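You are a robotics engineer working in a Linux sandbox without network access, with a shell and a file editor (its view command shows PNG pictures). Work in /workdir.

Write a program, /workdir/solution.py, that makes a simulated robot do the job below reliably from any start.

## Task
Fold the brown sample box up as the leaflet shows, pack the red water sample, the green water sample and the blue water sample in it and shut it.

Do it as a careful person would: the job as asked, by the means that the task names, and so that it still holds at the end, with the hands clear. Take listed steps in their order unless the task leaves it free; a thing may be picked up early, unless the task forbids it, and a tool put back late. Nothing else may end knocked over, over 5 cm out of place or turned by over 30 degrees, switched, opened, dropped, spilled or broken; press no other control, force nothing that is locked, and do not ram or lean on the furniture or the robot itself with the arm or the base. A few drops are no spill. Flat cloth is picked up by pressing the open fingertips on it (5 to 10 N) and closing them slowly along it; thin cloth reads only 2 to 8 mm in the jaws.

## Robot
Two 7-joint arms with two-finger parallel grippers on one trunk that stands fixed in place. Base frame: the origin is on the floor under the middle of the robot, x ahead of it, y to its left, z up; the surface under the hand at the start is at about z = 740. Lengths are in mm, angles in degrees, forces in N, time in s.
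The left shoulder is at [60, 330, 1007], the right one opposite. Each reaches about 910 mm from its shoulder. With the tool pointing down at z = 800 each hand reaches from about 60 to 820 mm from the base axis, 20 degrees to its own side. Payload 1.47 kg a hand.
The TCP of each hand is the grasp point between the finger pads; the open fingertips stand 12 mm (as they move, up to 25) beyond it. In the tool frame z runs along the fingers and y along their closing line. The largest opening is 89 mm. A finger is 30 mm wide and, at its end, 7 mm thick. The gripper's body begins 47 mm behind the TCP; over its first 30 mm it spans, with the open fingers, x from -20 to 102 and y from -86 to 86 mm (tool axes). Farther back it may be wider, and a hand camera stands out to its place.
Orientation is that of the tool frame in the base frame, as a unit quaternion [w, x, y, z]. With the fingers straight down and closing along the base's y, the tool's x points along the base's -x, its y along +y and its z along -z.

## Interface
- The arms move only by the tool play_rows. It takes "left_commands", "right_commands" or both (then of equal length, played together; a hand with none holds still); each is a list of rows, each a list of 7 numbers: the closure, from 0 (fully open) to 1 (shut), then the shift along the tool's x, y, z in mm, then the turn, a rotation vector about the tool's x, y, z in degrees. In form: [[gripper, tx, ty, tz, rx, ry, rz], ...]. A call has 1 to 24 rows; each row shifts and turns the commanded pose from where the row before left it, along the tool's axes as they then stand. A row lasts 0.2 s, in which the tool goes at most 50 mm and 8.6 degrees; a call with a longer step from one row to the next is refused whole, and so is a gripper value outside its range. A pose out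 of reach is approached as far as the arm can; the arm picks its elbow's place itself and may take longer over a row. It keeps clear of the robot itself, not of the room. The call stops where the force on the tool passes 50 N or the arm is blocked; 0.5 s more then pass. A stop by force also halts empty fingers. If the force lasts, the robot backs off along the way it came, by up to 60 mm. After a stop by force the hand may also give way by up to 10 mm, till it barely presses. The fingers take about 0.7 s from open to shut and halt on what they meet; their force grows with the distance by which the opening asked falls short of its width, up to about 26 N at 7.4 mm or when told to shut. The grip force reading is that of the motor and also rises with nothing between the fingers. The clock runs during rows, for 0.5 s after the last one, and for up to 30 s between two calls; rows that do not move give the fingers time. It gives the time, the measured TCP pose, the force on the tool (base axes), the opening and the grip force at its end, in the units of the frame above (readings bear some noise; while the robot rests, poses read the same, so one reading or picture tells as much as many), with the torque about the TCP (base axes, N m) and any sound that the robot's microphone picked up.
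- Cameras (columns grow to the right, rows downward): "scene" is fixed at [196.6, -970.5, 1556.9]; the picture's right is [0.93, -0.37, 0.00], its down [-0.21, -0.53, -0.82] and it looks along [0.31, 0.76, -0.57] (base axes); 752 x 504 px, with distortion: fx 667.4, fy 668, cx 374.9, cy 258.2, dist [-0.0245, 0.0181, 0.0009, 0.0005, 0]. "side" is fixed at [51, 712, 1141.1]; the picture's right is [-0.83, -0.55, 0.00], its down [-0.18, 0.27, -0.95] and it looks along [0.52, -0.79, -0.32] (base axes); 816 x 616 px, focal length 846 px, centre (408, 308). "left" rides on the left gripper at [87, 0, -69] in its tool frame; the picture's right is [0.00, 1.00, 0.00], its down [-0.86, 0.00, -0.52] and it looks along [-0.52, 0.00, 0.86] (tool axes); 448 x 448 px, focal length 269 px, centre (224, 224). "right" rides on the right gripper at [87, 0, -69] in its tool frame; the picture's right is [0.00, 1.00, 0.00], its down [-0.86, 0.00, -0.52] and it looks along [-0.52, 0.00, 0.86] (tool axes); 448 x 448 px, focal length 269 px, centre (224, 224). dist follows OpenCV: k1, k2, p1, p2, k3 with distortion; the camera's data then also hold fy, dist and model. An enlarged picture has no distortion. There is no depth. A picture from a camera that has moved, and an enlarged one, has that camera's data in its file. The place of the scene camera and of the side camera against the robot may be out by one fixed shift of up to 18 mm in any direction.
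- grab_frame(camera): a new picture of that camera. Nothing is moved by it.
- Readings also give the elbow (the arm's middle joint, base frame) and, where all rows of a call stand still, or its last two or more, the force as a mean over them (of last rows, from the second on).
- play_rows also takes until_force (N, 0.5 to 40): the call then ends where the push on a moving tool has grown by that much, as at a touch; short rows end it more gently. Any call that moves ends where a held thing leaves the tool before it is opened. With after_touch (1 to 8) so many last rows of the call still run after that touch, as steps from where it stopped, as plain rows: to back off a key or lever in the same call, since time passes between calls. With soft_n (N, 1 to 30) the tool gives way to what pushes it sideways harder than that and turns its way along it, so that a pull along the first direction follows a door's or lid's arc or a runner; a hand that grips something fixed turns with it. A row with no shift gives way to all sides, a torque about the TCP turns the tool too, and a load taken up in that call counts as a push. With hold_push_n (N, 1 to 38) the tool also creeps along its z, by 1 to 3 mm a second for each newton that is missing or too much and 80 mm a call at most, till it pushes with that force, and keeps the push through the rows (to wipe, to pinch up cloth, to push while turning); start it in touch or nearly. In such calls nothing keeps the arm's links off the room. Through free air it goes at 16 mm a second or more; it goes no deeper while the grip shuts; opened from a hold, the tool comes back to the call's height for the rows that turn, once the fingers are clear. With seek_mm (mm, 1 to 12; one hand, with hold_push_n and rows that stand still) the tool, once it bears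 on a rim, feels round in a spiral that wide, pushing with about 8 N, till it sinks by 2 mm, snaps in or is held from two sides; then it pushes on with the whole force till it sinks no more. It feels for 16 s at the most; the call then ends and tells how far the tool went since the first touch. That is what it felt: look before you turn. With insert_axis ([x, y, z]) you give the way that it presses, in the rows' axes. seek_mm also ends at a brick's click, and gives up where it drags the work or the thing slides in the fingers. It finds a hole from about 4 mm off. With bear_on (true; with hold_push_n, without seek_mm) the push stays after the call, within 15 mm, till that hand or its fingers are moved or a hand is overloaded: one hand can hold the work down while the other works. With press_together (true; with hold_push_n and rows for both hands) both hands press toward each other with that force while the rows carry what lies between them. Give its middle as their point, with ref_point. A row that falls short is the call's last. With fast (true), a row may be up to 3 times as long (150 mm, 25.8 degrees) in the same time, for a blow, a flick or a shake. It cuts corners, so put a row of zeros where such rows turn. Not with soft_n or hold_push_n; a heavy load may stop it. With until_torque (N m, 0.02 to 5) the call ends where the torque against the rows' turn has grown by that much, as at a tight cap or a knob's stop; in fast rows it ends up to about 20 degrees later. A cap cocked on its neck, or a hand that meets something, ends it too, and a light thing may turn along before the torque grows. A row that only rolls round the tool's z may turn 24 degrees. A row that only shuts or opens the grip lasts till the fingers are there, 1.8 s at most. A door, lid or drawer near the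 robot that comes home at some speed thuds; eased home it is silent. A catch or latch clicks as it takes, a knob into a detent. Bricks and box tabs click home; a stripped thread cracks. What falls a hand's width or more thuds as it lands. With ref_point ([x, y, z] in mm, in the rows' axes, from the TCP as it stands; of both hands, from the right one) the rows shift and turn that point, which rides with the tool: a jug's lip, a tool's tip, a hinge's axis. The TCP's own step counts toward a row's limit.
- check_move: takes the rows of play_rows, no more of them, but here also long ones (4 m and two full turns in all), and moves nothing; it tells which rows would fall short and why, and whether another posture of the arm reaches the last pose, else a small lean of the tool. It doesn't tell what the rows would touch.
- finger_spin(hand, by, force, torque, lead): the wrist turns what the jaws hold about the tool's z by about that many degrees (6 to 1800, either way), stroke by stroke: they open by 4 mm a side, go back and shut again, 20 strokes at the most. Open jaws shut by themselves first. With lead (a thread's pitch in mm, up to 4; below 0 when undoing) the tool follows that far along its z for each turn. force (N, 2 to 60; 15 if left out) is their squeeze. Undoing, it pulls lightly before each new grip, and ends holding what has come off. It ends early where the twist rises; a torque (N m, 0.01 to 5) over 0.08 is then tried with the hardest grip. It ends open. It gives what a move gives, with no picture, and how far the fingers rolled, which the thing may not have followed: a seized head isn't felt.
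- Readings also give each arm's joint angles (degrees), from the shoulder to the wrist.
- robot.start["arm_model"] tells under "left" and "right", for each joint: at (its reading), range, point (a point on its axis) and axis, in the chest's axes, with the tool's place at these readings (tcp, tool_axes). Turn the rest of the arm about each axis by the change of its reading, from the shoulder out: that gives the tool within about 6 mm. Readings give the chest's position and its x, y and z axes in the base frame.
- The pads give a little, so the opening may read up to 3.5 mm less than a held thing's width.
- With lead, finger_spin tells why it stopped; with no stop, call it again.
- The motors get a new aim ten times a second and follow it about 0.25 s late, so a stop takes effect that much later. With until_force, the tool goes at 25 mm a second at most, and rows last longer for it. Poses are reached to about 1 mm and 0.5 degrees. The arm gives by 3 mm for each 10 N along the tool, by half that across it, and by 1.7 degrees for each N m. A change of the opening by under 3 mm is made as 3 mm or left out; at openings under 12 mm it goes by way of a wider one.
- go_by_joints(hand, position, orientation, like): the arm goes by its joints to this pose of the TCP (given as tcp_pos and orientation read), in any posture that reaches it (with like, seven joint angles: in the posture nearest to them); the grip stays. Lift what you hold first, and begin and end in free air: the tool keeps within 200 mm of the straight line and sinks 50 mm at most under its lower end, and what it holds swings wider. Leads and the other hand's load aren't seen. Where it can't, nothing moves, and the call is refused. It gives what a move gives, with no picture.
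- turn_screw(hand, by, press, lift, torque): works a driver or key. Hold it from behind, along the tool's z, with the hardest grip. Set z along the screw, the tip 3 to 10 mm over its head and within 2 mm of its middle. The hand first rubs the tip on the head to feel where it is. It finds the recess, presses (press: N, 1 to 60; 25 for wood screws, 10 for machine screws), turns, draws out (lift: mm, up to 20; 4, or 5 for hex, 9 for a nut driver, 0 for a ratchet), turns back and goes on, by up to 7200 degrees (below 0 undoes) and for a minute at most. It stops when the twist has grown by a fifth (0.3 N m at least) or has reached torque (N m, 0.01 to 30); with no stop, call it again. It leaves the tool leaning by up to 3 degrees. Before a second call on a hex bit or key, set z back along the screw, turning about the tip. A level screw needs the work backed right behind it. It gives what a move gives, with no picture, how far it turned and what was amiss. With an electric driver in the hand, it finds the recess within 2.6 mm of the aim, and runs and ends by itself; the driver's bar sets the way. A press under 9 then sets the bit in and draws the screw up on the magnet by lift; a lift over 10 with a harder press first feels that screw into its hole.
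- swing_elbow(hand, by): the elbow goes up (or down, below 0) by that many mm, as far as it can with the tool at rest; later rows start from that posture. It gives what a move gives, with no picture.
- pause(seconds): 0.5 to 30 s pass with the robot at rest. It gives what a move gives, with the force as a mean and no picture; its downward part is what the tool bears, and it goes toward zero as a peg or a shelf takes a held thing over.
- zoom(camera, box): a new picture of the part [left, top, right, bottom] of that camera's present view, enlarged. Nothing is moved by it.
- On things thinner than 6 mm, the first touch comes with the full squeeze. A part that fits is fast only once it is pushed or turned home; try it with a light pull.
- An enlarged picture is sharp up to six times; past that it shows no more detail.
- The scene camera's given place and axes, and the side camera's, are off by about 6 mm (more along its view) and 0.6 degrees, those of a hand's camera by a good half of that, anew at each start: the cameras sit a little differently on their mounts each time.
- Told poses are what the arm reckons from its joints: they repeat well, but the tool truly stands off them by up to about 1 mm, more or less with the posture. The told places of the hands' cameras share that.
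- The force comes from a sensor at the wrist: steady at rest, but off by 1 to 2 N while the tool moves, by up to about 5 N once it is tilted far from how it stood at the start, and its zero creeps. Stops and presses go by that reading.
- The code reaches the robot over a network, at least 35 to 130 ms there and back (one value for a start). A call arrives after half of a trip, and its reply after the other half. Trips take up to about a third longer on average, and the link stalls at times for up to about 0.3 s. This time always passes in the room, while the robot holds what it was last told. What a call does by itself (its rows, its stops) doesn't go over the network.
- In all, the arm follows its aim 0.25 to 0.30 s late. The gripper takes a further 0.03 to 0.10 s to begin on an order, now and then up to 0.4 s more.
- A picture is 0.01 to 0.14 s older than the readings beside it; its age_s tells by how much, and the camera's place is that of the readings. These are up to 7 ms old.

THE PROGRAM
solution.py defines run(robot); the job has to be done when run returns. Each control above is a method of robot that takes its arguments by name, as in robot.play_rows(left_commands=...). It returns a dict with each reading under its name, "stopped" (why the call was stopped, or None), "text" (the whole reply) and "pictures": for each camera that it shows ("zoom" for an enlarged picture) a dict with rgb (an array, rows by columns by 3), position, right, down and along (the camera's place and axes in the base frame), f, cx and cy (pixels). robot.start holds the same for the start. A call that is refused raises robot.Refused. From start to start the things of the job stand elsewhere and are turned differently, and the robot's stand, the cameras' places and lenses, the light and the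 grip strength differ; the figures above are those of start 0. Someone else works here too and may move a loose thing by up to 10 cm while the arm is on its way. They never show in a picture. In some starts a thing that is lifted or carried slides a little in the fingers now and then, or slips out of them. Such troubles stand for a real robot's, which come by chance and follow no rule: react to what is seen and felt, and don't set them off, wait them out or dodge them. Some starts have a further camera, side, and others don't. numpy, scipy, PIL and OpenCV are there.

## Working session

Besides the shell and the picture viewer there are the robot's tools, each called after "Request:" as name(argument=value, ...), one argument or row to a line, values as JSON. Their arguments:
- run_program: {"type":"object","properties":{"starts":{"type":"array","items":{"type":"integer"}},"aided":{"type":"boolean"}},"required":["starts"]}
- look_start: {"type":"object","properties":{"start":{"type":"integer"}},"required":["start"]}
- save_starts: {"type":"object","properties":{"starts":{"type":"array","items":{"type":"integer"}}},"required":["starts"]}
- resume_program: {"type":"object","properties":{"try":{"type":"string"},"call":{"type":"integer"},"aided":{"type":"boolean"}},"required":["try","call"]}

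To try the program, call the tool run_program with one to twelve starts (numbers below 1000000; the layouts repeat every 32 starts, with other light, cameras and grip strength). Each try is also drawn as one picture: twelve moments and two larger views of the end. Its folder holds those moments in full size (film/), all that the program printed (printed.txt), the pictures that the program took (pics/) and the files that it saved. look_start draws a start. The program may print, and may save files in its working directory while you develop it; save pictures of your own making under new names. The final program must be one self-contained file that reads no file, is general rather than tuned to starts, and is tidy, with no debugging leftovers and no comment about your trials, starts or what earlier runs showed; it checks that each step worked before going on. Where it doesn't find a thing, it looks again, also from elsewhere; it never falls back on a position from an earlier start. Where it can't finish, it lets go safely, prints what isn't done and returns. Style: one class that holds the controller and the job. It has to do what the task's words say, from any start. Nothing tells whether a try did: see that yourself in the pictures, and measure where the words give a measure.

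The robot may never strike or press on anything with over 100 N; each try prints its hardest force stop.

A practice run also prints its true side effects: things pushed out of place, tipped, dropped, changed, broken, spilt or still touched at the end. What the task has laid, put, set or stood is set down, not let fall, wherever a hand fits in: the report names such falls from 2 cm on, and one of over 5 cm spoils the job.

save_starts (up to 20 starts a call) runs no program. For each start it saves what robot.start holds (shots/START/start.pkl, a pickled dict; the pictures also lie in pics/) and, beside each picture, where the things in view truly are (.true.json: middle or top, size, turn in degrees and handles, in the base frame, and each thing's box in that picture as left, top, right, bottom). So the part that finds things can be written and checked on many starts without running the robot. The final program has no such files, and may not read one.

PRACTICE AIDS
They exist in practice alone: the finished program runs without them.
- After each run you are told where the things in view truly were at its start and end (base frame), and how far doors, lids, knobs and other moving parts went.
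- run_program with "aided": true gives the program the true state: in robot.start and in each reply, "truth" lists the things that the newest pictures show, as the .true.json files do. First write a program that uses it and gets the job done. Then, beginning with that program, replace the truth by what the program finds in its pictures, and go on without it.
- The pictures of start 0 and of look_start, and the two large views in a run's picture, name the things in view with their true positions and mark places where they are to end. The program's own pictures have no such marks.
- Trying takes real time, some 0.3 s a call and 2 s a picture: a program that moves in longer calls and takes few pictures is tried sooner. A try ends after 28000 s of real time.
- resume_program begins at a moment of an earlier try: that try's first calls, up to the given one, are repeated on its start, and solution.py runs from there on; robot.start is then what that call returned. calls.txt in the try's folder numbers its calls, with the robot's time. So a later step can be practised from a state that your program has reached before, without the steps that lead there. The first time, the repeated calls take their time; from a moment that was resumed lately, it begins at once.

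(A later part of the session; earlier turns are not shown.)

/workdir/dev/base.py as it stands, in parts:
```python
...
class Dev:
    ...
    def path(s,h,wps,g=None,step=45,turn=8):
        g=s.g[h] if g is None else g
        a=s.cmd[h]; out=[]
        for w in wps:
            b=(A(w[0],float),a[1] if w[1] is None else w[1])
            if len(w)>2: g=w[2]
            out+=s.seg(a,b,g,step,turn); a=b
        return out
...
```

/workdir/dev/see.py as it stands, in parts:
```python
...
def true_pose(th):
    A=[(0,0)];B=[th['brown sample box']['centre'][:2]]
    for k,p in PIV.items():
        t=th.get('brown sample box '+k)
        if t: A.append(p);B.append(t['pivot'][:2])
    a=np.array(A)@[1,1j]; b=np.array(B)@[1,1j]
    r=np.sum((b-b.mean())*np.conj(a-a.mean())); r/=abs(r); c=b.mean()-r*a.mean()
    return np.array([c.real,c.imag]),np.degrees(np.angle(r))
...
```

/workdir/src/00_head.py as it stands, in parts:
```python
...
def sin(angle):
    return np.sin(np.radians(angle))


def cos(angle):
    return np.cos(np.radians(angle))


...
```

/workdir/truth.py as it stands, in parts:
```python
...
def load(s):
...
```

```bash
cd /workdir && cat src/40_pack.py dev/devsub.py build.py dev/offline.py dev/see.py dev/feas.py; cat exp/survey.py; ls exp; cat pr.sh last.sh truth.py
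```

```text
    # ---- Packing and shutting. ----

    def pack(self, colour, x):
        """Lays a sample into the box, lengthwise from front to back, at `x` from its middle."""
        centre, angle = self.samples[colour]
        options = []
        for camera, end in itertools.product((0, 180), (90, -90)):
            options.append([grip_pose(point - BODY * level(way) + z * UP, tool_axes(way + camera), SAMPLE)
                            for point, way, z in ((vec(*centre, self.table), angle, 11.0),
                                                  (self.at(x, 2), self.yaw + end, 11.0 + CARD))])
        margin, hand, index = max((min(margin, 30) - self.effort(hand, options[i][0]), hand, i)
                                  for hand in HANDS for i, (margin, _) in enumerate(self.rate(hand, options)))
        pick, place = options[index]
        other = HANDS[hand == "left"]
        self.travel({hand: pick[:2] + (56.0,), other: self.rest_pose(other)})
        self.move(hand, [pick[:2] + (56.0,)], 20.0)
        self.set_opening(hand, 20.0)
        self.st(hand, "gripped")
        self.travel({hand: place[:2] + (20.0,)}, 68.0, gentle=True)
        self.move(hand, [(place[0] + 5 * UP, place[1], 20.0)], 15.0)
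        self.touch(hand, -9 * UP, 3.0)
        self.st(hand, "down")
        self.set_opening(hand, SAMPLE + 7)
        self.lift_off([hand], 70.0)
        return hand

    def raise_lid(self):
        """Lifts the lid by a wing, then pushes it over so that it stays upright; the other hand holds the box down."""
        out = self.way(0, 1)

        def lift(s, camera):
            track = []
            for back, lid in np.linspace((0, 0), (45, 14), 13):
                angles = {"back wall": back, "lid": lid, "left wing": 90.0, "right wing": 90.0}
                point = self.folded("right wing" if s > 0 else "left wing", s * (LID_HALF + 13), 190, angles)
                track.append(grip_pose(point, tool_axes(self.yaw + 90 + camera, (25 - back - lid) * out), 0.0))
            return track

        def push(camera, back, lid, inset=18.0):
            slope = back + lid
            lean = np.interp(slope, [70, 110, 145, 180], [20, 35, 35, 0])
            face = max(slope, 90 - lean)
            corner = self.folded("lid", 0, FLAP_HINGE, {"back wall": back, "lid": lid})
            point = corner + (2.0 * sin(face) - inset * cos(face)) * out - (CARD / 2 * cos(face) + inset * sin(face)) * UP
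            axes = tool_axes(self.yaw + 90 + camera, lean * out)
            return grip_pose(point + FINGER_HALF * (cos(lean) * out - sin(lean) * UP), axes, 0.0)

        rising = self.stages([(8, 3), (30, 9), (90, 12), (90, 45)], 6.0)
        plans = list(itertools.product((-1, 1), (0, 180)))
        options = [[lift(*plan)[0][:2] + (36.0,), *lift(*plan)[3::3], *(push(plan[1], *row) for row in rising[::-3])] for plan in plans]
        holds = [[self.tip_pose(self.at(0, -8, CARD + SAMPLE + 4), -out, lean, camera)]
                 for lean, camera in itertools.product((35, 50), (0, 90, 270))]
        hand, index = self.begin_pair(options, holds, 14.0)
        track = lift(*plans[index])
        self.set_opening(hand, 0.0)
        self.step_play(hand, track[1:])
        self.move(hand, track[:4:-1])
        self.set_opening(hand, 36.0)
        self.peek(hand, "released")
        track = [push(plans[index][1], *row) for row in rising]
        self.move(hand, [self.shifted(hand, 55 * UP)], 15.0)
        point, axes, opening = track[0]
        self.move(hand, [(point + 45 * out + 90 * UP, axes, opening), (point + 40 * out, axes, opening)], 20.0)
        self.move(hand, [track[0]], 6.0)
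        self.step_play(hand, track[1:])
        self.wait(8.0)
        self.move(hand, track[:-14:-2], 20.0)
        self.move(hand, [self.shifted(hand, 30 * out + 30 * UP)])
        self.peek(hand, "upright")
        return hand

    def clamp_pose(self, camera, back, lid, opening=85.0):
        """The open hand behind the lid: its inner fingertip presses the lid, its outer pad ends behind the back wall."""
        out, slope = self.way(0, 1), back + lid
        hinge = self.folded("lid", 0, LID_HINGE, {"back wall": back})
        along, normal = cos(slope) * out + sin(slope) * UP, sin(slope) * out - cos(slope) * UP
        lean = min(np.interp(slope, [90, 130], [34, 30]), np.degrees(np.arcsin(min(1.0, (14 + 80 * sin(max(slope, 90))) / opening))))
        across = cos(lean) * out - sin(lean) * UP
        clear = CARD / 2 + max(0.0, FINGER_THICK * across @ normal)
        reach = np.interp(slope, [90, 150], [100, 80])
        if slope > 150:
            reach = min(84.0, (self.at(0, HALF_Y + 1.0) - hinge - clear * normal - opening * across) @ out / cos(slope))
        point = hinge + reach * along + clear * normal
        return grip_pose(point, tool_axes(self.yaw + 90 + camera, lean * out), opening, -out)

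    def tuck_pose(self, camera, lid, flap, beyond=0.0, lean=8.0):
        """The shut hand in front of the lid, the inner edge of its tip on the flap's outer face."""
        out = self.way(0, 1)
        face = 91.0 + lid + flap
        point = self.folded("flap", 0, FLAP_HINGE + 22.0, {"back wall": 91.0, "lid": lid, "flap": flap})
        point = point + (CARD / 2 - beyond) * (sin(face) * out - cos(face) * UP)
        corner = (FINGER_HALF if camera % 180 == 0 else FINGER_THICK) * (cos(lean) * out + sin(lean) * UP)
        return grip_pose(point - corner, tool_axes(self.yaw - 90 + camera, -lean * out), 0.0)

    def shut_lid(self, hand):
        out, other = self.way(0, 1), HANDS[hand == "left"]
        first, second = self.stages([(50, 25), (90, 25), (91, 38)], 5.0), self.stages([(91, 38), (91, 68)], 5.0)[1:]
        options = [[self.clamp_pose(camera, *row) for row in first[::4] + second[::3] + [(91, 90)]] for camera in (90, 270)]
        scores = [min(margin, 30) - self.effort(hand, option[0]) for option, (margin, _) in zip(options, self.rate(hand, options))]
        camera = (90, 270)[int(np.argmax(scores))]
        self.log("clamp", scores)
        point, axes, opening = self.clamp_pose(camera, *first[0])
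        self.travel({hand: (point + 35 * out, axes, opening)}, 70.0)
        self.chunk, self.peeking = 4, True
        self.step_play(hand, self.between(self.aim[hand], [self.clamp_pose(camera, *row) for row in first], 15.0))
        tucks = [[self.tuck_pose(c, 68, 50, -10), self.tuck_pose(c, 78, 98, 9)] for c in (0, 90, 270)]
        scores = self.beside(other, tucks, hand, self.clamp_pose(camera, 91, 78))
        self.log("tuck", scores)
        tucker = (0, 90, 270)[int(np.argmax(vec(*scores) + [5, 0, 0]))]
        self.move(other, [self.shifted(other, 6 * UP), self.shifted(other, 10 * UP - 90 * self.aim[other][1][:, 2]),
                          self.shifted(other, 60 * UP - 150 * out)])
        self.bearing.discard(other)
        self.settle([other])
        self.step_play(hand, [self.clamp_pose(camera, *row) for row in second])
        point, axes, opening = self.tuck_pose(tucker, 68, 50, -10)
        self.travel({other: (point - 40 * out, axes, opening)}, 70.0)
        self.move(other, [(point, axes, opening)], 15.0)
        self.zoomat("scene", self.at(0, 0, 50), 300, "before tuck")
        self.chunk = 3
        self.step_play(other, [self.tuck_pose(tucker, 68, flap, beyond) for flap, beyond in np.linspace((52, 0), (102, 9), 12)])
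        self.st(hand, "backstop")
        self.zoomat("scene", self.at(0, 0, 50), 300, "bent")
        for lid, flap in np.linspace((68, 102), (75.5, 97), 4)[1:]:
            self.play({hand: [self.clamp_pose(camera, 91, lid)], other: [self.tuck_pose(tucker, lid, flap, 9)]})
            self.st(other, "down"); self.st(hand, "down"); self.peek(other)
        self.zoomat("scene", self.at(0, 0, 50), 300, "entered")
        self.move(other, [self.shifted(other, -15 * out + 3 * UP)], 4.0)
        self.peek(other, "let go")
        self.move(other, [self.shifted(other, -30 * out + 40 * UP)], 15.0)
        self.step_play(hand, [self.clamp_pose(camera, 91, lid) for lid in np.linspace(79, 94, 9)])
        self.zoomat("scene", self.at(0, 0, 50), 300, "pressed")
        self.wait(3.0)
        self.move(hand, [self.shifted(hand, 5 * out + 8 * UP), self.shifted(hand, 10 * out + 70 * UP)], 8.0)
        return hand


np.set_printoptions(precision=1, suppress=True, linewidth=200)
MODEL = __MODEL__
SHORT = {'left side':'Ls','right side':'Rs','left front ear':'Lf','right front ear':'Rf','left back ear':'Lb','right back ear':'Rb','front wall':'A','wall top':'B','inner wall':'C','back wall':'D','lid':'L','left lid wing':'Lw','right lid wing':'Rw','lid flap':'F'}


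class Dev(BoxPacker):
    def __init__(self, robot):
        self.robot = robot
        self.model = robot.start.get("arm_model", MODEL)
        self.table = 740.0
        self.th, self.fresh, self.angles = {}, [], {}
        start = robot.start
        if "left_tcp_pos" not in start:
            robot.start = robot.pause(seconds=0.5)
        self.init_arms()
        robot.start = start
        for h in HANDS:
            w = self.aim[h][2]
            self.aim[h] = self.aim[h][:2] + (0.0 if w < 2 else FULL_OPEN if w > 87 else w,)
        self.note(robot.start)
        if "box" not in self.th:
            self.peek("scene")
        self.angles = {k: v["now"] for k, v in self.th.items() if "now" in v}

    def room_gap(self, balls):
        return 100.0

    def log(self, *a):
        print(f"[{self.reading['time_s']:.0f}]", *a)

    def note(self, r):
        t = r.get("truth")
        if t:
            if isinstance(t, dict):
                t = t.get("things", [])
            self.fresh = [x["name"].replace("brown sample box", "").strip() or "box" for x in t]
            self.th.update(zip(self.fresh, t))
            if "box" in self.fresh:
                self.centre, self.yaw = vec(*self.th["box"]["centre"][:2]), self.th["box"]["yaw"]

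    def show(self, tag=""):
        b = self.th["box"]
        self.log(tag, "box", b["centre"], b["yaw"], b.get("tilt"),  " ".join(f"{SHORT[k]}={self.th[k]['now']:.0f}" for k in SHORT if k in self.fresh and abs(self.th[k]["now"]) > 0.5))

    def peek(self, cam="scene", tag="", keep=True):
        old = getattr(self, "centre", None), getattr(self, "yaw", None)
        r = self.robot.grab_frame(camera=cam)
        self.note(r)
        self.show(tag)
        if keep and old[0] is not None:
            self.centre, self.yaw = old
        return r["pictures"][cam]

    def zoomat(self, cam, P, size, tag=""):
        if not hasattr(self, "cams"):
            self.cams = dict(self.robot.start.get("pictures") or {})
        if cam not in self.cams:
            self.cams[cam] = self.robot.grab_frame(camera=cam)["pictures"][cam]
        c = self.cams[cam]
        d = P - np.array(c["position"]); z = d @ c["along"]
        u = c["cx"] + c["f"] * (d @ c["right"]) / z; v = c["cy"] + c["f"] * (d @ c["down"]) / z
        H, W = c["rgb"].shape[:2]; w = size * c["f"] / z / 2; hh = w * H / W
        old = self.centre, self.yaw
        r = self.robot.zoom(camera=cam, box=[int(x) for x in (max(0, u - w), max(0, v - hh), min(W, u + w), min(H, v + hh))])
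        self.note(r)
        self.show(tag)
        self.centre, self.yaw = old

    def st(self, hand, tag=""):
        p = self.pose(hand)
        f = self.force(hand)
        R = np.array([self.way(1, 0), self.way(0, 1), UP])
        self.log(tag, hand[0], "p", R @ (p[0] - self.at(0, 0)), "e", R @ (p[0] - self.aim[hand][0]), "F", R @ f, "w", round(p[2], 1), round(self.aim[hand][2], 1), "g", self.reading[hand + "_gripper_force"], )

    def play(self, tracks, **o):
        stop = super().play(tracks, **o)
        if stop and "as much as was asked" not in stop:
            self.log("STOP", stop[:110])
        for l in self.reading["text"].split("\n"):
            if any(w in l.lower() for w in ("sound", "click", "heard", "thud")):
                self.log("SOUND", l)
        return stop

    def step_play(self, hand, track, n=None, **o):
        n = n or getattr(self, "chunk", 99)
        for k in range(0, len(track), n):
            stop = self.stroke(hand, track[k:k + n], **o)
            self.st(hand, f"row{k + n}")
            if getattr(self, "peeking", False):
                self.peek(hand)
            if stop:
                return stop
#!/usr/bin/env python3
"""build.py [experiment.py]: solution.py = src/*.py (+ dev subclass + experiment)"""
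import sys,glob,pickle,json
parts=[open(p).read() for p in sorted(glob.glob('/workdir/src/[0-8]*.py'))]
if len(sys.argv)>1:
    m=pickle.load(open('/workdir/shots/3/start.pkl','rb'))['arm_model']
    parts.append(open('/workdir/dev/devsub.py').read().replace('__MODEL__',repr(m)))
    parts+=['\n\n'+open(a).read() for a in sys.argv[1:]]
else:
    parts.append(open('/workdir/src/90_run.py').read())
open('/workdir/solution.py','w').write(''.join(parts))
compile(''.join(parts),'solution.py','exec')
import pickle,sys,types,numpy as np
sys.path.insert(0,'/workdir')
def load(path='/workdir/solution.py'):
    m=types.ModuleType('sol'); exec(compile(open(path).read(),path,'exec'),m.__dict__); return m
class Fake:
    def __init__(s,n): s.start=pickle.load(open(f'/workdir/shots/{n}/start.pkl','rb'))
def make(S,n=3,centre=(422,-26),yaw=-91):
    d=S.Dev.__new__(S.Dev); d.robot=Fake(n); d.model=d.robot.start['arm_model']; d.table=740.; d.angles={}
    d.init_arms(); d.centre=np.array(centre,float); d.yaw=yaw
    return d
import sys,pickle,glob,time; sys.path.insert(0,'/workdir/dev'); sys.path.insert(0,'/workdir')
import offline, truth, numpy as np, cv2
STARTS=(0,4,7,12,19,20,23,24,31)
PIV={'right side':(81.5,0),'left side':(-81.5,0),'front wall':(0,-66.5),'back wall':(0,66.5),'wall top':(0,-109.6),'inner wall':(0,-116.5),'lid':(0,109.6),'lid flap':(0,232.6)}
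def true_pose(th):
    A=[(0,0)];B=[th['brown sample box']['centre'][:2]]
    for k,p in PIV.items():
        t=th.get('brown sample box '+k)
        if t: A.append(p);B.append(t['pivot'][:2])
    a=np.array(A)@[1,1j]; b=np.array(B)@[1,1j]
    r=np.sum((b-b.mean())*np.conj(a-a.mean())); r/=abs(r); c=b.mean()-r*a.mean()
    return np.array([c.real,c.imag]),np.degrees(np.angle(r))
def hand_pose(S,p,opening=88.9):
    C=np.column_stack([p['right'],p['down'],p['along']]); T=np.array([[0,-0.856,-0.517],[1,0,0],[0,-0.517,0.856]])
    R=C@np.linalg.inv(T); return np.array(p['position'])-R@[87,0,-69],R,opening
def fresh(S,s):
    d=offline.make(S,s,(500,0),0); d.mounts={h:np.zeros(6) for h in S.HANDS}; return d
def survey(S,s):
    d=fresh(S,s); data=pickle.load(open(f'/workdir/runs/049_start{s}/survey.pkl','rb')); views=[]; th=truth.load(s)[1]
    for k,(h,p,r) in enumerate(data):
        poses={hh:hand_pose(S,pp) for hh,pp,_ in data[k//2*2:k//2*2+2]}
        d.pose=lambda hh:poses[hh]; d.joints=lambda hh:d.inverse(hh,[poses[hh]])[0][0]
        p=dict(p); p['rgb']=cv2.imdecode(p['rgb'],1); v=d.view(h,p); v.rgb=p['rgb']; views.append(v)
        t=r.get('truth') or []; t=t.get('things',[]) if isinstance(t,dict) else t
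        th.update({x['name']:x for x in t})
    del d.pose,d.joints
    return d,views,th
def overlay(d,v,scale=2,reach=3):
    im=cv2.resize((v.rgb*(0.6+0.4*v.clear[...,None])).astype(np.uint8),None,fx=scale,fy=scale,interpolation=cv2.INTER_CUBIC)[...,::-1].copy()
    _,_,px,out=d.contour(v); off,st=d.edge_near(v,px,out,5)
    for p,o,s in zip(px,off,st):
        cv2.circle(im,tuple(int(round(x)) for x in (p+0.5)*scale-0.5),1,(0,255,0) if abs(o)<2 and s>0.05 else (0,0,255),-1)
    return im
import sys,time,itertools,pickle; sys.path.insert(0,'/workdir/dev')
from offline import *
from multiprocessing import Pool
S=load()
class Done(Exception): pass
def phases(d):
    A=d.angles
    def side(): A.update({'left side':80,'right side':80})
    def ears(): A.update({k:87 for k in S.PANELS if 'ear' in k})
    def front(): A.update({k:90 for k in ("front wall","wall top","inner wall",'left side','right side')})
    yield 'S',lambda:d.fold_side(1)
    A['right side']=80
    yield 's',lambda:d.fold_side(-1)
    side()
    for n,(s,t) in zip('abcd',((1,1),(-1,1),(1,-1),(-1,-1))):
        yield n,lambda:d.fold_ear(s,t)
    ears()
    yield 'F',d.roll_front
    front()
    yield 'W',lambda:d.fold_wing(1)
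    A['right wing']=90
    yield 'w',lambda:d.fold_wing(-1)
    A['left wing']=90
    yield 'P',d.fold_flap
def job(a):
    x,y,yaw=a
    d=make(S,3,(x,y),yaw); d.effort=lambda *a:0
    lanes=d.lanes; d.lanes=lambda c,o,asides=None: lanes(c,o,(0,))
    res={}
    def bp(w,h,force=0,then=None):
        r=d.choose_pair(w,h,d.box_balls(),then); res[cur]=r[0] if r else -1; raise Done
    d.begin_pair=bp
    for cur,f in phases(d):
        try: f()
        except Done: pass
    return a,res
if __name__=='__main__':
    G=list(itertools.product(range(380,640,50),range(-200,201,66),(-90,-60,-30,0,30,60,90)))
    t=time.time()
    with Pool(2) as p: R=dict(p.map(job,G,4))
    pickle.dump(R,open('/tmp/feas.pkl','wb')); print(time.time()-t)
    for yaw in (-90,-60,-30,0,30,60,90):
        print('yaw',yaw,'   y=',list(range(-200,201,66))[::-1])
        for x in range(380,640,50):
            print(x,' '.join('%-10s'%(''.join(k for k,v in R[x,y,yaw].items() if v<=0) or '.%d'%min(R[x,y,yaw].values())) for y in list(range(-200,201,66))[::-1]))
import pickle
SURVEY = (((500, 200, 200), (500, -260, 160)), ((540, 130, 20), (540, -190, -20)), ((470, 170, 90), (470, -230, -90)))
def run(robot):
    d = Dev(robot)
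    out = []
    def keep(r, hand):
        p = dict(r["pictures"][hand]); p["rgb"] = cv2.imencode(".png", p["rgb"])[1]
        out.append((hand, p, {k: v for k, v in r.items() if k not in ("pictures", "text")}))
    for h in HANDS:
        keep(robot.start, h)
    for stops in SURVEY:
        d.travel({h: (vec(x, y, 1075), tool_axes(spin), FULL_OPEN) for h, (x, y, spin) in zip(HANDS, stops)}, 280.0)
        for h in HANDS:
            keep(robot.grab_frame(camera=h), h)
    pickle.dump(out, open("survey.pkl", "wb"))
catch.py
catch2.py
e1.py
e2.py
e3.py
slide.py
survey.py
#!/bin/bash
d=$(ls -d runs/* | sort | tail -1); cat $d/printed.txt | sed 's/Ls=[0-9]* //; s/Rs=[0-9]* //; s/[LR][fb]=[0-9]* //g; s/[ABC]=[0-9]* //g' | cut -c1-130
#!/bin/bash
# montage of the pictures of the last run
d=$(ls -d runs/* | sort | tail -1); echo $d
python3 dev/mont.py ${1:-3} ${2:-600} $(ls $d/pics/*.png | grep -v /000_ | grep "${3:-.}" | tail -${4:-12})
import json,pickle,os
def load(s):
    th={}
    for c in ['scene','left','right','side']:
        p=f'/workdir/shots/{s}/pics/000_{c}.true.json'
        if os.path.exists(p):
            for t in json.load(open(p))['things']: th[t['name']]=t
    d=pickle.load(open(f'/workdir/shots/{s}/start.pkl','rb'))
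    return d,th
```

View /workdir/start0/pics/000_scene.png

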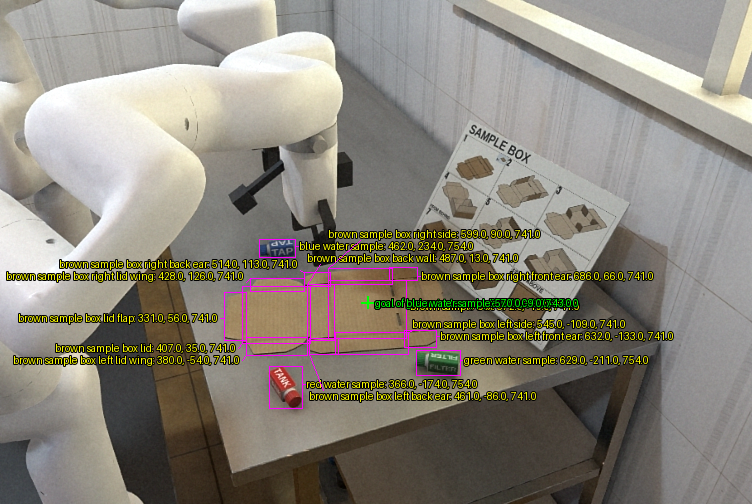

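```bash
cd /workdir && cat > /tmp/l.py <<'E'
import sys; sys.path.insert(0,'/workdir'); sys.path.insert(0,'/workdir/dev')
import truth, numpy as np
from see import true_pose
for s in range(32):
    d,th=truth.load(s)
    c,y=true_pose(th)
    R=np.array([[np.cos(np.radians(y)),np.sin(np.radians(y))],[-np.sin(np.radians(y)),np.cos(np.radians(y))]])
    o=[]
    for k,t in th.items():
        if 'water' in k: 
            p=np.array(t['centre'][:2]); o.append(f"{k[0]}{np.round(p).astype(int)}/{np.round(R@(p-c)).astype(int)} {t['yaw']-y:.0f}")
        elif 'brown' not in k: o.append(f"{k[:8]}{np.round(t.get('centre',t.get('top'))[:2]).astype(int)} {t.get('yaw')}")
    print(s,np.round(c).astype(int),round(y),*sorted(o))
E
python3 /tmp/l.py; ls runs/048_start3; cat runs/048_start3/calls.txt | awk 'NR%40==0'
```

```text
0 [572 -10] 75 b[462 234]/[206 170] 94 g[ 629 -211]/[-180 -107] 73 r[ 366 -174]/[-212  156] -155
1 [582 -13] -136 b[616 219]/[-185 -144] 268 g[386 -76]/[185 -90] 28 r[ 575 -259]/[175 173] 198
2 [376 -26] -86 b[534 206]/[-219  175] -57 g[ 569 -223]/[211 177] -88 r[ 433 -239]/[217  41] 189
3 [411 -29] -90 b[650 210]/[-239  239] 94 g[ 722 -172]/[143 311] 251 r[ 525 -215]/[186 114] 127
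4 [615  80] -142 b[716 217]/[-165  -45] 257 g[430  25]/[179 -72] 50 r[ 669 -204]/[134 256] 137
5 [520  -6] -124 b[752  51]/[-177  161] 150 g[ 504 -283]/[239 142] 40 r[ 384 -164]/[207 -24] 274
6 [490  -6] -122 b[568 173]/[-193  -30] 171 g[ 420 -204]/[205  48] 3 r[ 330 -158]/[214 -53] 300
7 [523 -67] -142 b[753 150]/[-315  -29] 270 g[ 558 -336]/[138 233] 296 r[ 402 -214]/[186  40] 85
8 [524 -64] -135 b[737 124]/[-283   19] 65 g[ 517 -292]/[167 155] 220 r[ 438 -218]/[170  47] 249
9 [584  28] -120 b[747 159]/[-195   75] 0 g[ 604 -197]/[185 130] 112 r[ 480 -119]/[180 -16] 224
10 [ 628 -108] 37 b[793  43]/[223  23] 95 g[ 470 -232]/[-201   -5] -118 r[ 353 -118]/[-226  157] -40
11 [501 -95] -121 b[766  16]/[-233  169] -6 g[ 521 -301]/[166 124] 103 r[ 390 -240]/[181 -20] 174
12 [543  27] -161 b[768  43]/[-218   59] 57 g[ 459 -259]/[173 243] 289 r[ 411 -145]/[181 119] 145
13 [519 -51] -146 b[696  22]/[-187   39] 147 g[ 306 -104]/[206 -76] 206 r[ 371 -173]/[191  18] 81
14 [572   9] -131 b[669 179]/[-192  -38] 217 g[ 583 -257]/[193 183] 298 r[ 447 -160]/[209  17] 54
15 [498 -52] -89 b[617 221]/[-272  121] 23 g[ 597 -241]/[190  97] 149 r[ 441 -239]/[186 -59] 72
16 [427  36] -78 b[371 242]/[-213  -12] -67 g[ 590 -173]/[238 118] 186 r[ 373 -172]/[192 -95] 225
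17 [472 -42] 98 b[439 196]/[241  -1] 22 g[ 562 -225]/[-193  -63] -234 r[ 362 -226]/[-166  135] -72
18 [518  33] -120 b[645 224]/[-229   15] 40 g[ 508 -194]/[202 105] 121 r[424 -94]/[157 -18] 137
19 [518 -35] -157 b[724 107]/[-245  -50] 176 g[ 437 -193]/[136 114] 310 r[ 333 -132]/[208  17] 285
20 [ 551 -201] 47 b[751 -49]/[248 -42] 9 g[ 408 -286]/[-160   46] -81 r[ 307 -109]/[-100  240] 15
21 [555  60] -119 b[773 200]/[-227  124] 127 g[ 589 -156]/[173 133] -45 r[351 -13]/[ 162 -144] 8
22 [468  -4] -128 b[634 118]/[-198   57] 9 g[ 557 -276]/[161 237] 173 r[ 376 -162]/[181  24] 270
23 [351 -26] -97 b[393 228]/[-257   11] 271 g[ 515 -211]/[164 185] 233 r[ 399 -200]/[167  69] -15
24 [513 -16] -146 b[795  46]/[-268  107] 103 g[ 458 -191]/[144 113] 101 r[335 -54]/[169 -69] -4
25 [545 -18] -104 b[540 177]/[-188  -53] 140 g[ 395 -178]/[ 192 -106] 115 r[283 -87]/[ 131 -237] 44
26 [543  70] -145 b[832 134]/[-274  111] 172 g[ 506 -153]/[157 163] 272 r[409 -44]/[175  18] 229
27 [533 -74] -128 b[672  90]/[-215   10] 222 g[ 446 -248]/[191  37] 281 r[ 299 -120]/[ 179 -157] 66
28 [405 -20] -95 b[417 208]/[-228   -9] 96 g[ 485 -253]/[225 101] 77 r[ 390 -245]/[225   6] 91
29 [ 603 -154] 57 b[696  67]/[236  41] -111 g[ 385 -238]/[-189  138] 50 r[ 514 -333]/[-199  -22] -3
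30 [394 -27] -82 b[418 200]/[-222   55] 17 box leaf[782  33] -86.0 g[ 544 -186]/[178 127] 58 r[ 396 -197]/[169 -21] 223
31 [575 -32] -96 b[534 187]/[-213  -65] 61 g[ 751 -186]/[133 192] 198 r[ 492 -198]/[174 -64] 248
calls.txt
film
film.png
pics
printed.txt
solution.py
40 72.0 s grab_frame
80 150.4 s play_rows
120 213.1 s play_rows
160 253.7 s play_rows
200 296.1 s play_rows
240 342.8 s play_rows
280 414.2 s play_rows
320 483.3 s play_rows
360 539.0 s grab_frame
```

```bash
cd /workdir && ls runs/049_start0 runs/049_start0/pics; cat runs/049_start0/calls.txt; cat /tmp/t.py; python3 -c "
import truth
d,th=truth.load(30)
for k,t in th.items():
    if 'leaf' in k or 'red' in k or k=='brown sample box' or 'flap' in k: print(t)
print(d['arm_model']['left']['range'], d['arm_model']['right']['range'])
"; grep -h STOP runs/0[34]*/printed.txt | sed 's/^\[[0-9]*\]//; s/[0-9]\+/N/g' | sort | uniq -c; grep -h SOUND runs/0*/printed.txt | sed 's/^\[[0-9]*\]//' | sort | uniq -c; ls runs/048_start3/pics | head -20; df -h /workdir | tail -1
```

```text
runs/049_start0:
calls.txt
film
film.png
pics
printed.txt
solution.py
survey.pkl

runs/049_start0/pics:
000_left.json
000_left.png
000_right.json
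000_right.png
000_scene.json
000_scene.png
000_side.json
000_side.png
003_left.json
003_left.png
004_right.json
004_right.png
007_left.json
007_left.png
008_right.json
008_right.png
010_left.json
010_left.png
011_right.json
011_right.png
1 0.9 s play_rows
2 2.1 s play_rows
3 2.2 s grab_frame
4 2.4 s grab_frame
5 5.4 s play_rows
6 5.5 s grab_frame
7 5.7 s grab_frame
8 7.5 s play_rows
9 7.7 s grab_frame
10 7.8 s grab_frame
import sys; sys.path.insert(0,'/workdir/dev')
from see import *
S=offline.load(); ims=[]
for s in STARTS:
    d,views,th=survey(S,s); c,y=true_pose(th); L=[]
    d.log=lambda *a:L.append(tuple(int(x) for x in a[1:]))
    d.centre,d.yaw=c.copy(),y; d.fit_box(views,calibrate=True)
    d.samples={col:min(x for x in (d.sight_sample(v,col) for v in views) if x)[1:] for col in S.SLOTS}
    t=time.time(); E=[d.edge_cells(v) for v in views]; d.find_table(E); d.find_leaflet(E); print(s,L,len(d.borders),round(time.time()-t,1))
    st=np.array([np.where((d.from_above(v,v.clear)>0.9)[...,None],np.dstack([d.from_above(v,v.rgb[...,k].astype(float)) for k in (2,1,0)]),np.nan) for v in views])
    im=np.nan_to_num(np.nanmedian(st,0)).astype(np.uint8).copy()
    for k,(n,l) in enumerate([d.leaflet]+d.borders):
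        p=[((n*l+n[::-1]*(1,-1)*q)-S.MAP[0,0])/S.CELL for q in (-2000,2000)]
        cv2.line(im,*[tuple(int(x) for x in a) for a in p],(0,0,255) if k==0 else (0,255,0),1)
    ims.append(cv2.resize(np.rot90(im)[:,::-1],None,fx=1.3,fy=1.3))
cv2.imwrite('/tmp/m.png',np.vstack([np.hstack(ims[k:k+3]) for k in (0,3,6)]))
{'name': 'brown sample box', 'centre': [394.0, -27.0, 741.0], 'size': [163.0, 133.0, 3.0], 'yaw': -82.0, 'tilt': 0, 'foot_top_z': [740.0, 743.0], 'box': [376, 415, 523, 477]}
{'name': 'red water sample', 'centre': [396.0, -197.0, 754.0], 'size': [75.0, 28.0, 28.0], 'yaw': 141.0, 'tilt': 0, 'foot_top_z': [740.0, 768.0], 'box': [448, 366, 505, 402]}
{'name': 'brown sample box lid flap', 'centre': [641.0, 8.0, 741.0], 'handles': [[651.0, 9.0, 741.0]], 'moves': 'turns', 'axis': [0.14, -0.99, 0.0], 'pivot': [624.0, 5.0, 741.0], 'now': 0.0, 'shut_open': [90.0, 0.0], 'box': [172, 413, 246, 462]}
{'name': 'box leaflet', 'centre': [782.0, 33.0, 873.0], 'size': [420.0, 193.0, 265.0], 'yaw': -86.0, 'tilt': 0, 'foot_top_z': [740.0, 1005.0], 'box': [0, 170, 237, 530]}
[[-175.0, 175.0], [-116.0, 118.0], [-175.0, 175.0], [-3.0, 181.0], [-175.0, 175.0], [-95.0, 178.0], [-175.0, 175.0]] [[-175.0, 175.0], [-116.0, 118.0], [-175.0, 175.0], [-3.0, 181.0], [-175.0, 175.0], [-95.0, 178.0], [-175.0, 175.0]]
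      5  STOP stopped in row N (left hand): the held thing left the tool; the commanded pose is now the measured one
      1  SOUND heard: click, click
313_left.json
313_left.png
326_left.json
326_left.png
328_left.json
328_left.png
333_left.json
333_left.png
368_left.json
368_left.png
379_left.json
379_left.png
388_left.json
388_left.png
393_left.json
393_left.png
395_left.json
395_left.png
397_left.json
397_left.png
/dev/vda        252G  2.1G   80G   3% /
```

```bash
cd /workdir && python3 - <<'E'
import cv2,numpy as np
a=cv2.imread('runs/048_start3/pics/326_left.png'); b=cv2.imread('runs/049_start19/pics/011_right.png'); c=cv2.imread('runs/049_start24/pics/007_left.png')
cv2.imwrite('/tmp/m.png',np.hstack([a,b,c]))
E
cat runs/049_start0/pics/003_left.json; grep -rh "as much as" runs/*/printed.txt | head -2
```

```text
{"position": [419.1, 171.5, 1144.9], "right": [-0.3409, 0.9401, 0.0002], "down": [0.8055, 0.292, 0.5157], "along": [0.4848, 0.176, -0.8568], "f": 268.8, "cx": 224.0, "cy": 224.0, "age_s": 0.031}STOPPED stopped in row 10 (left hand): the force on the tool changed by as much as was asked; the commanded pose now lies on the row's line, as far along as the tool got
STOPPED stopped in row 11 (left hand): the force on the tool changed by as much as was asked; the commanded pose now lies on the row's line, as far along as the tool got
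```

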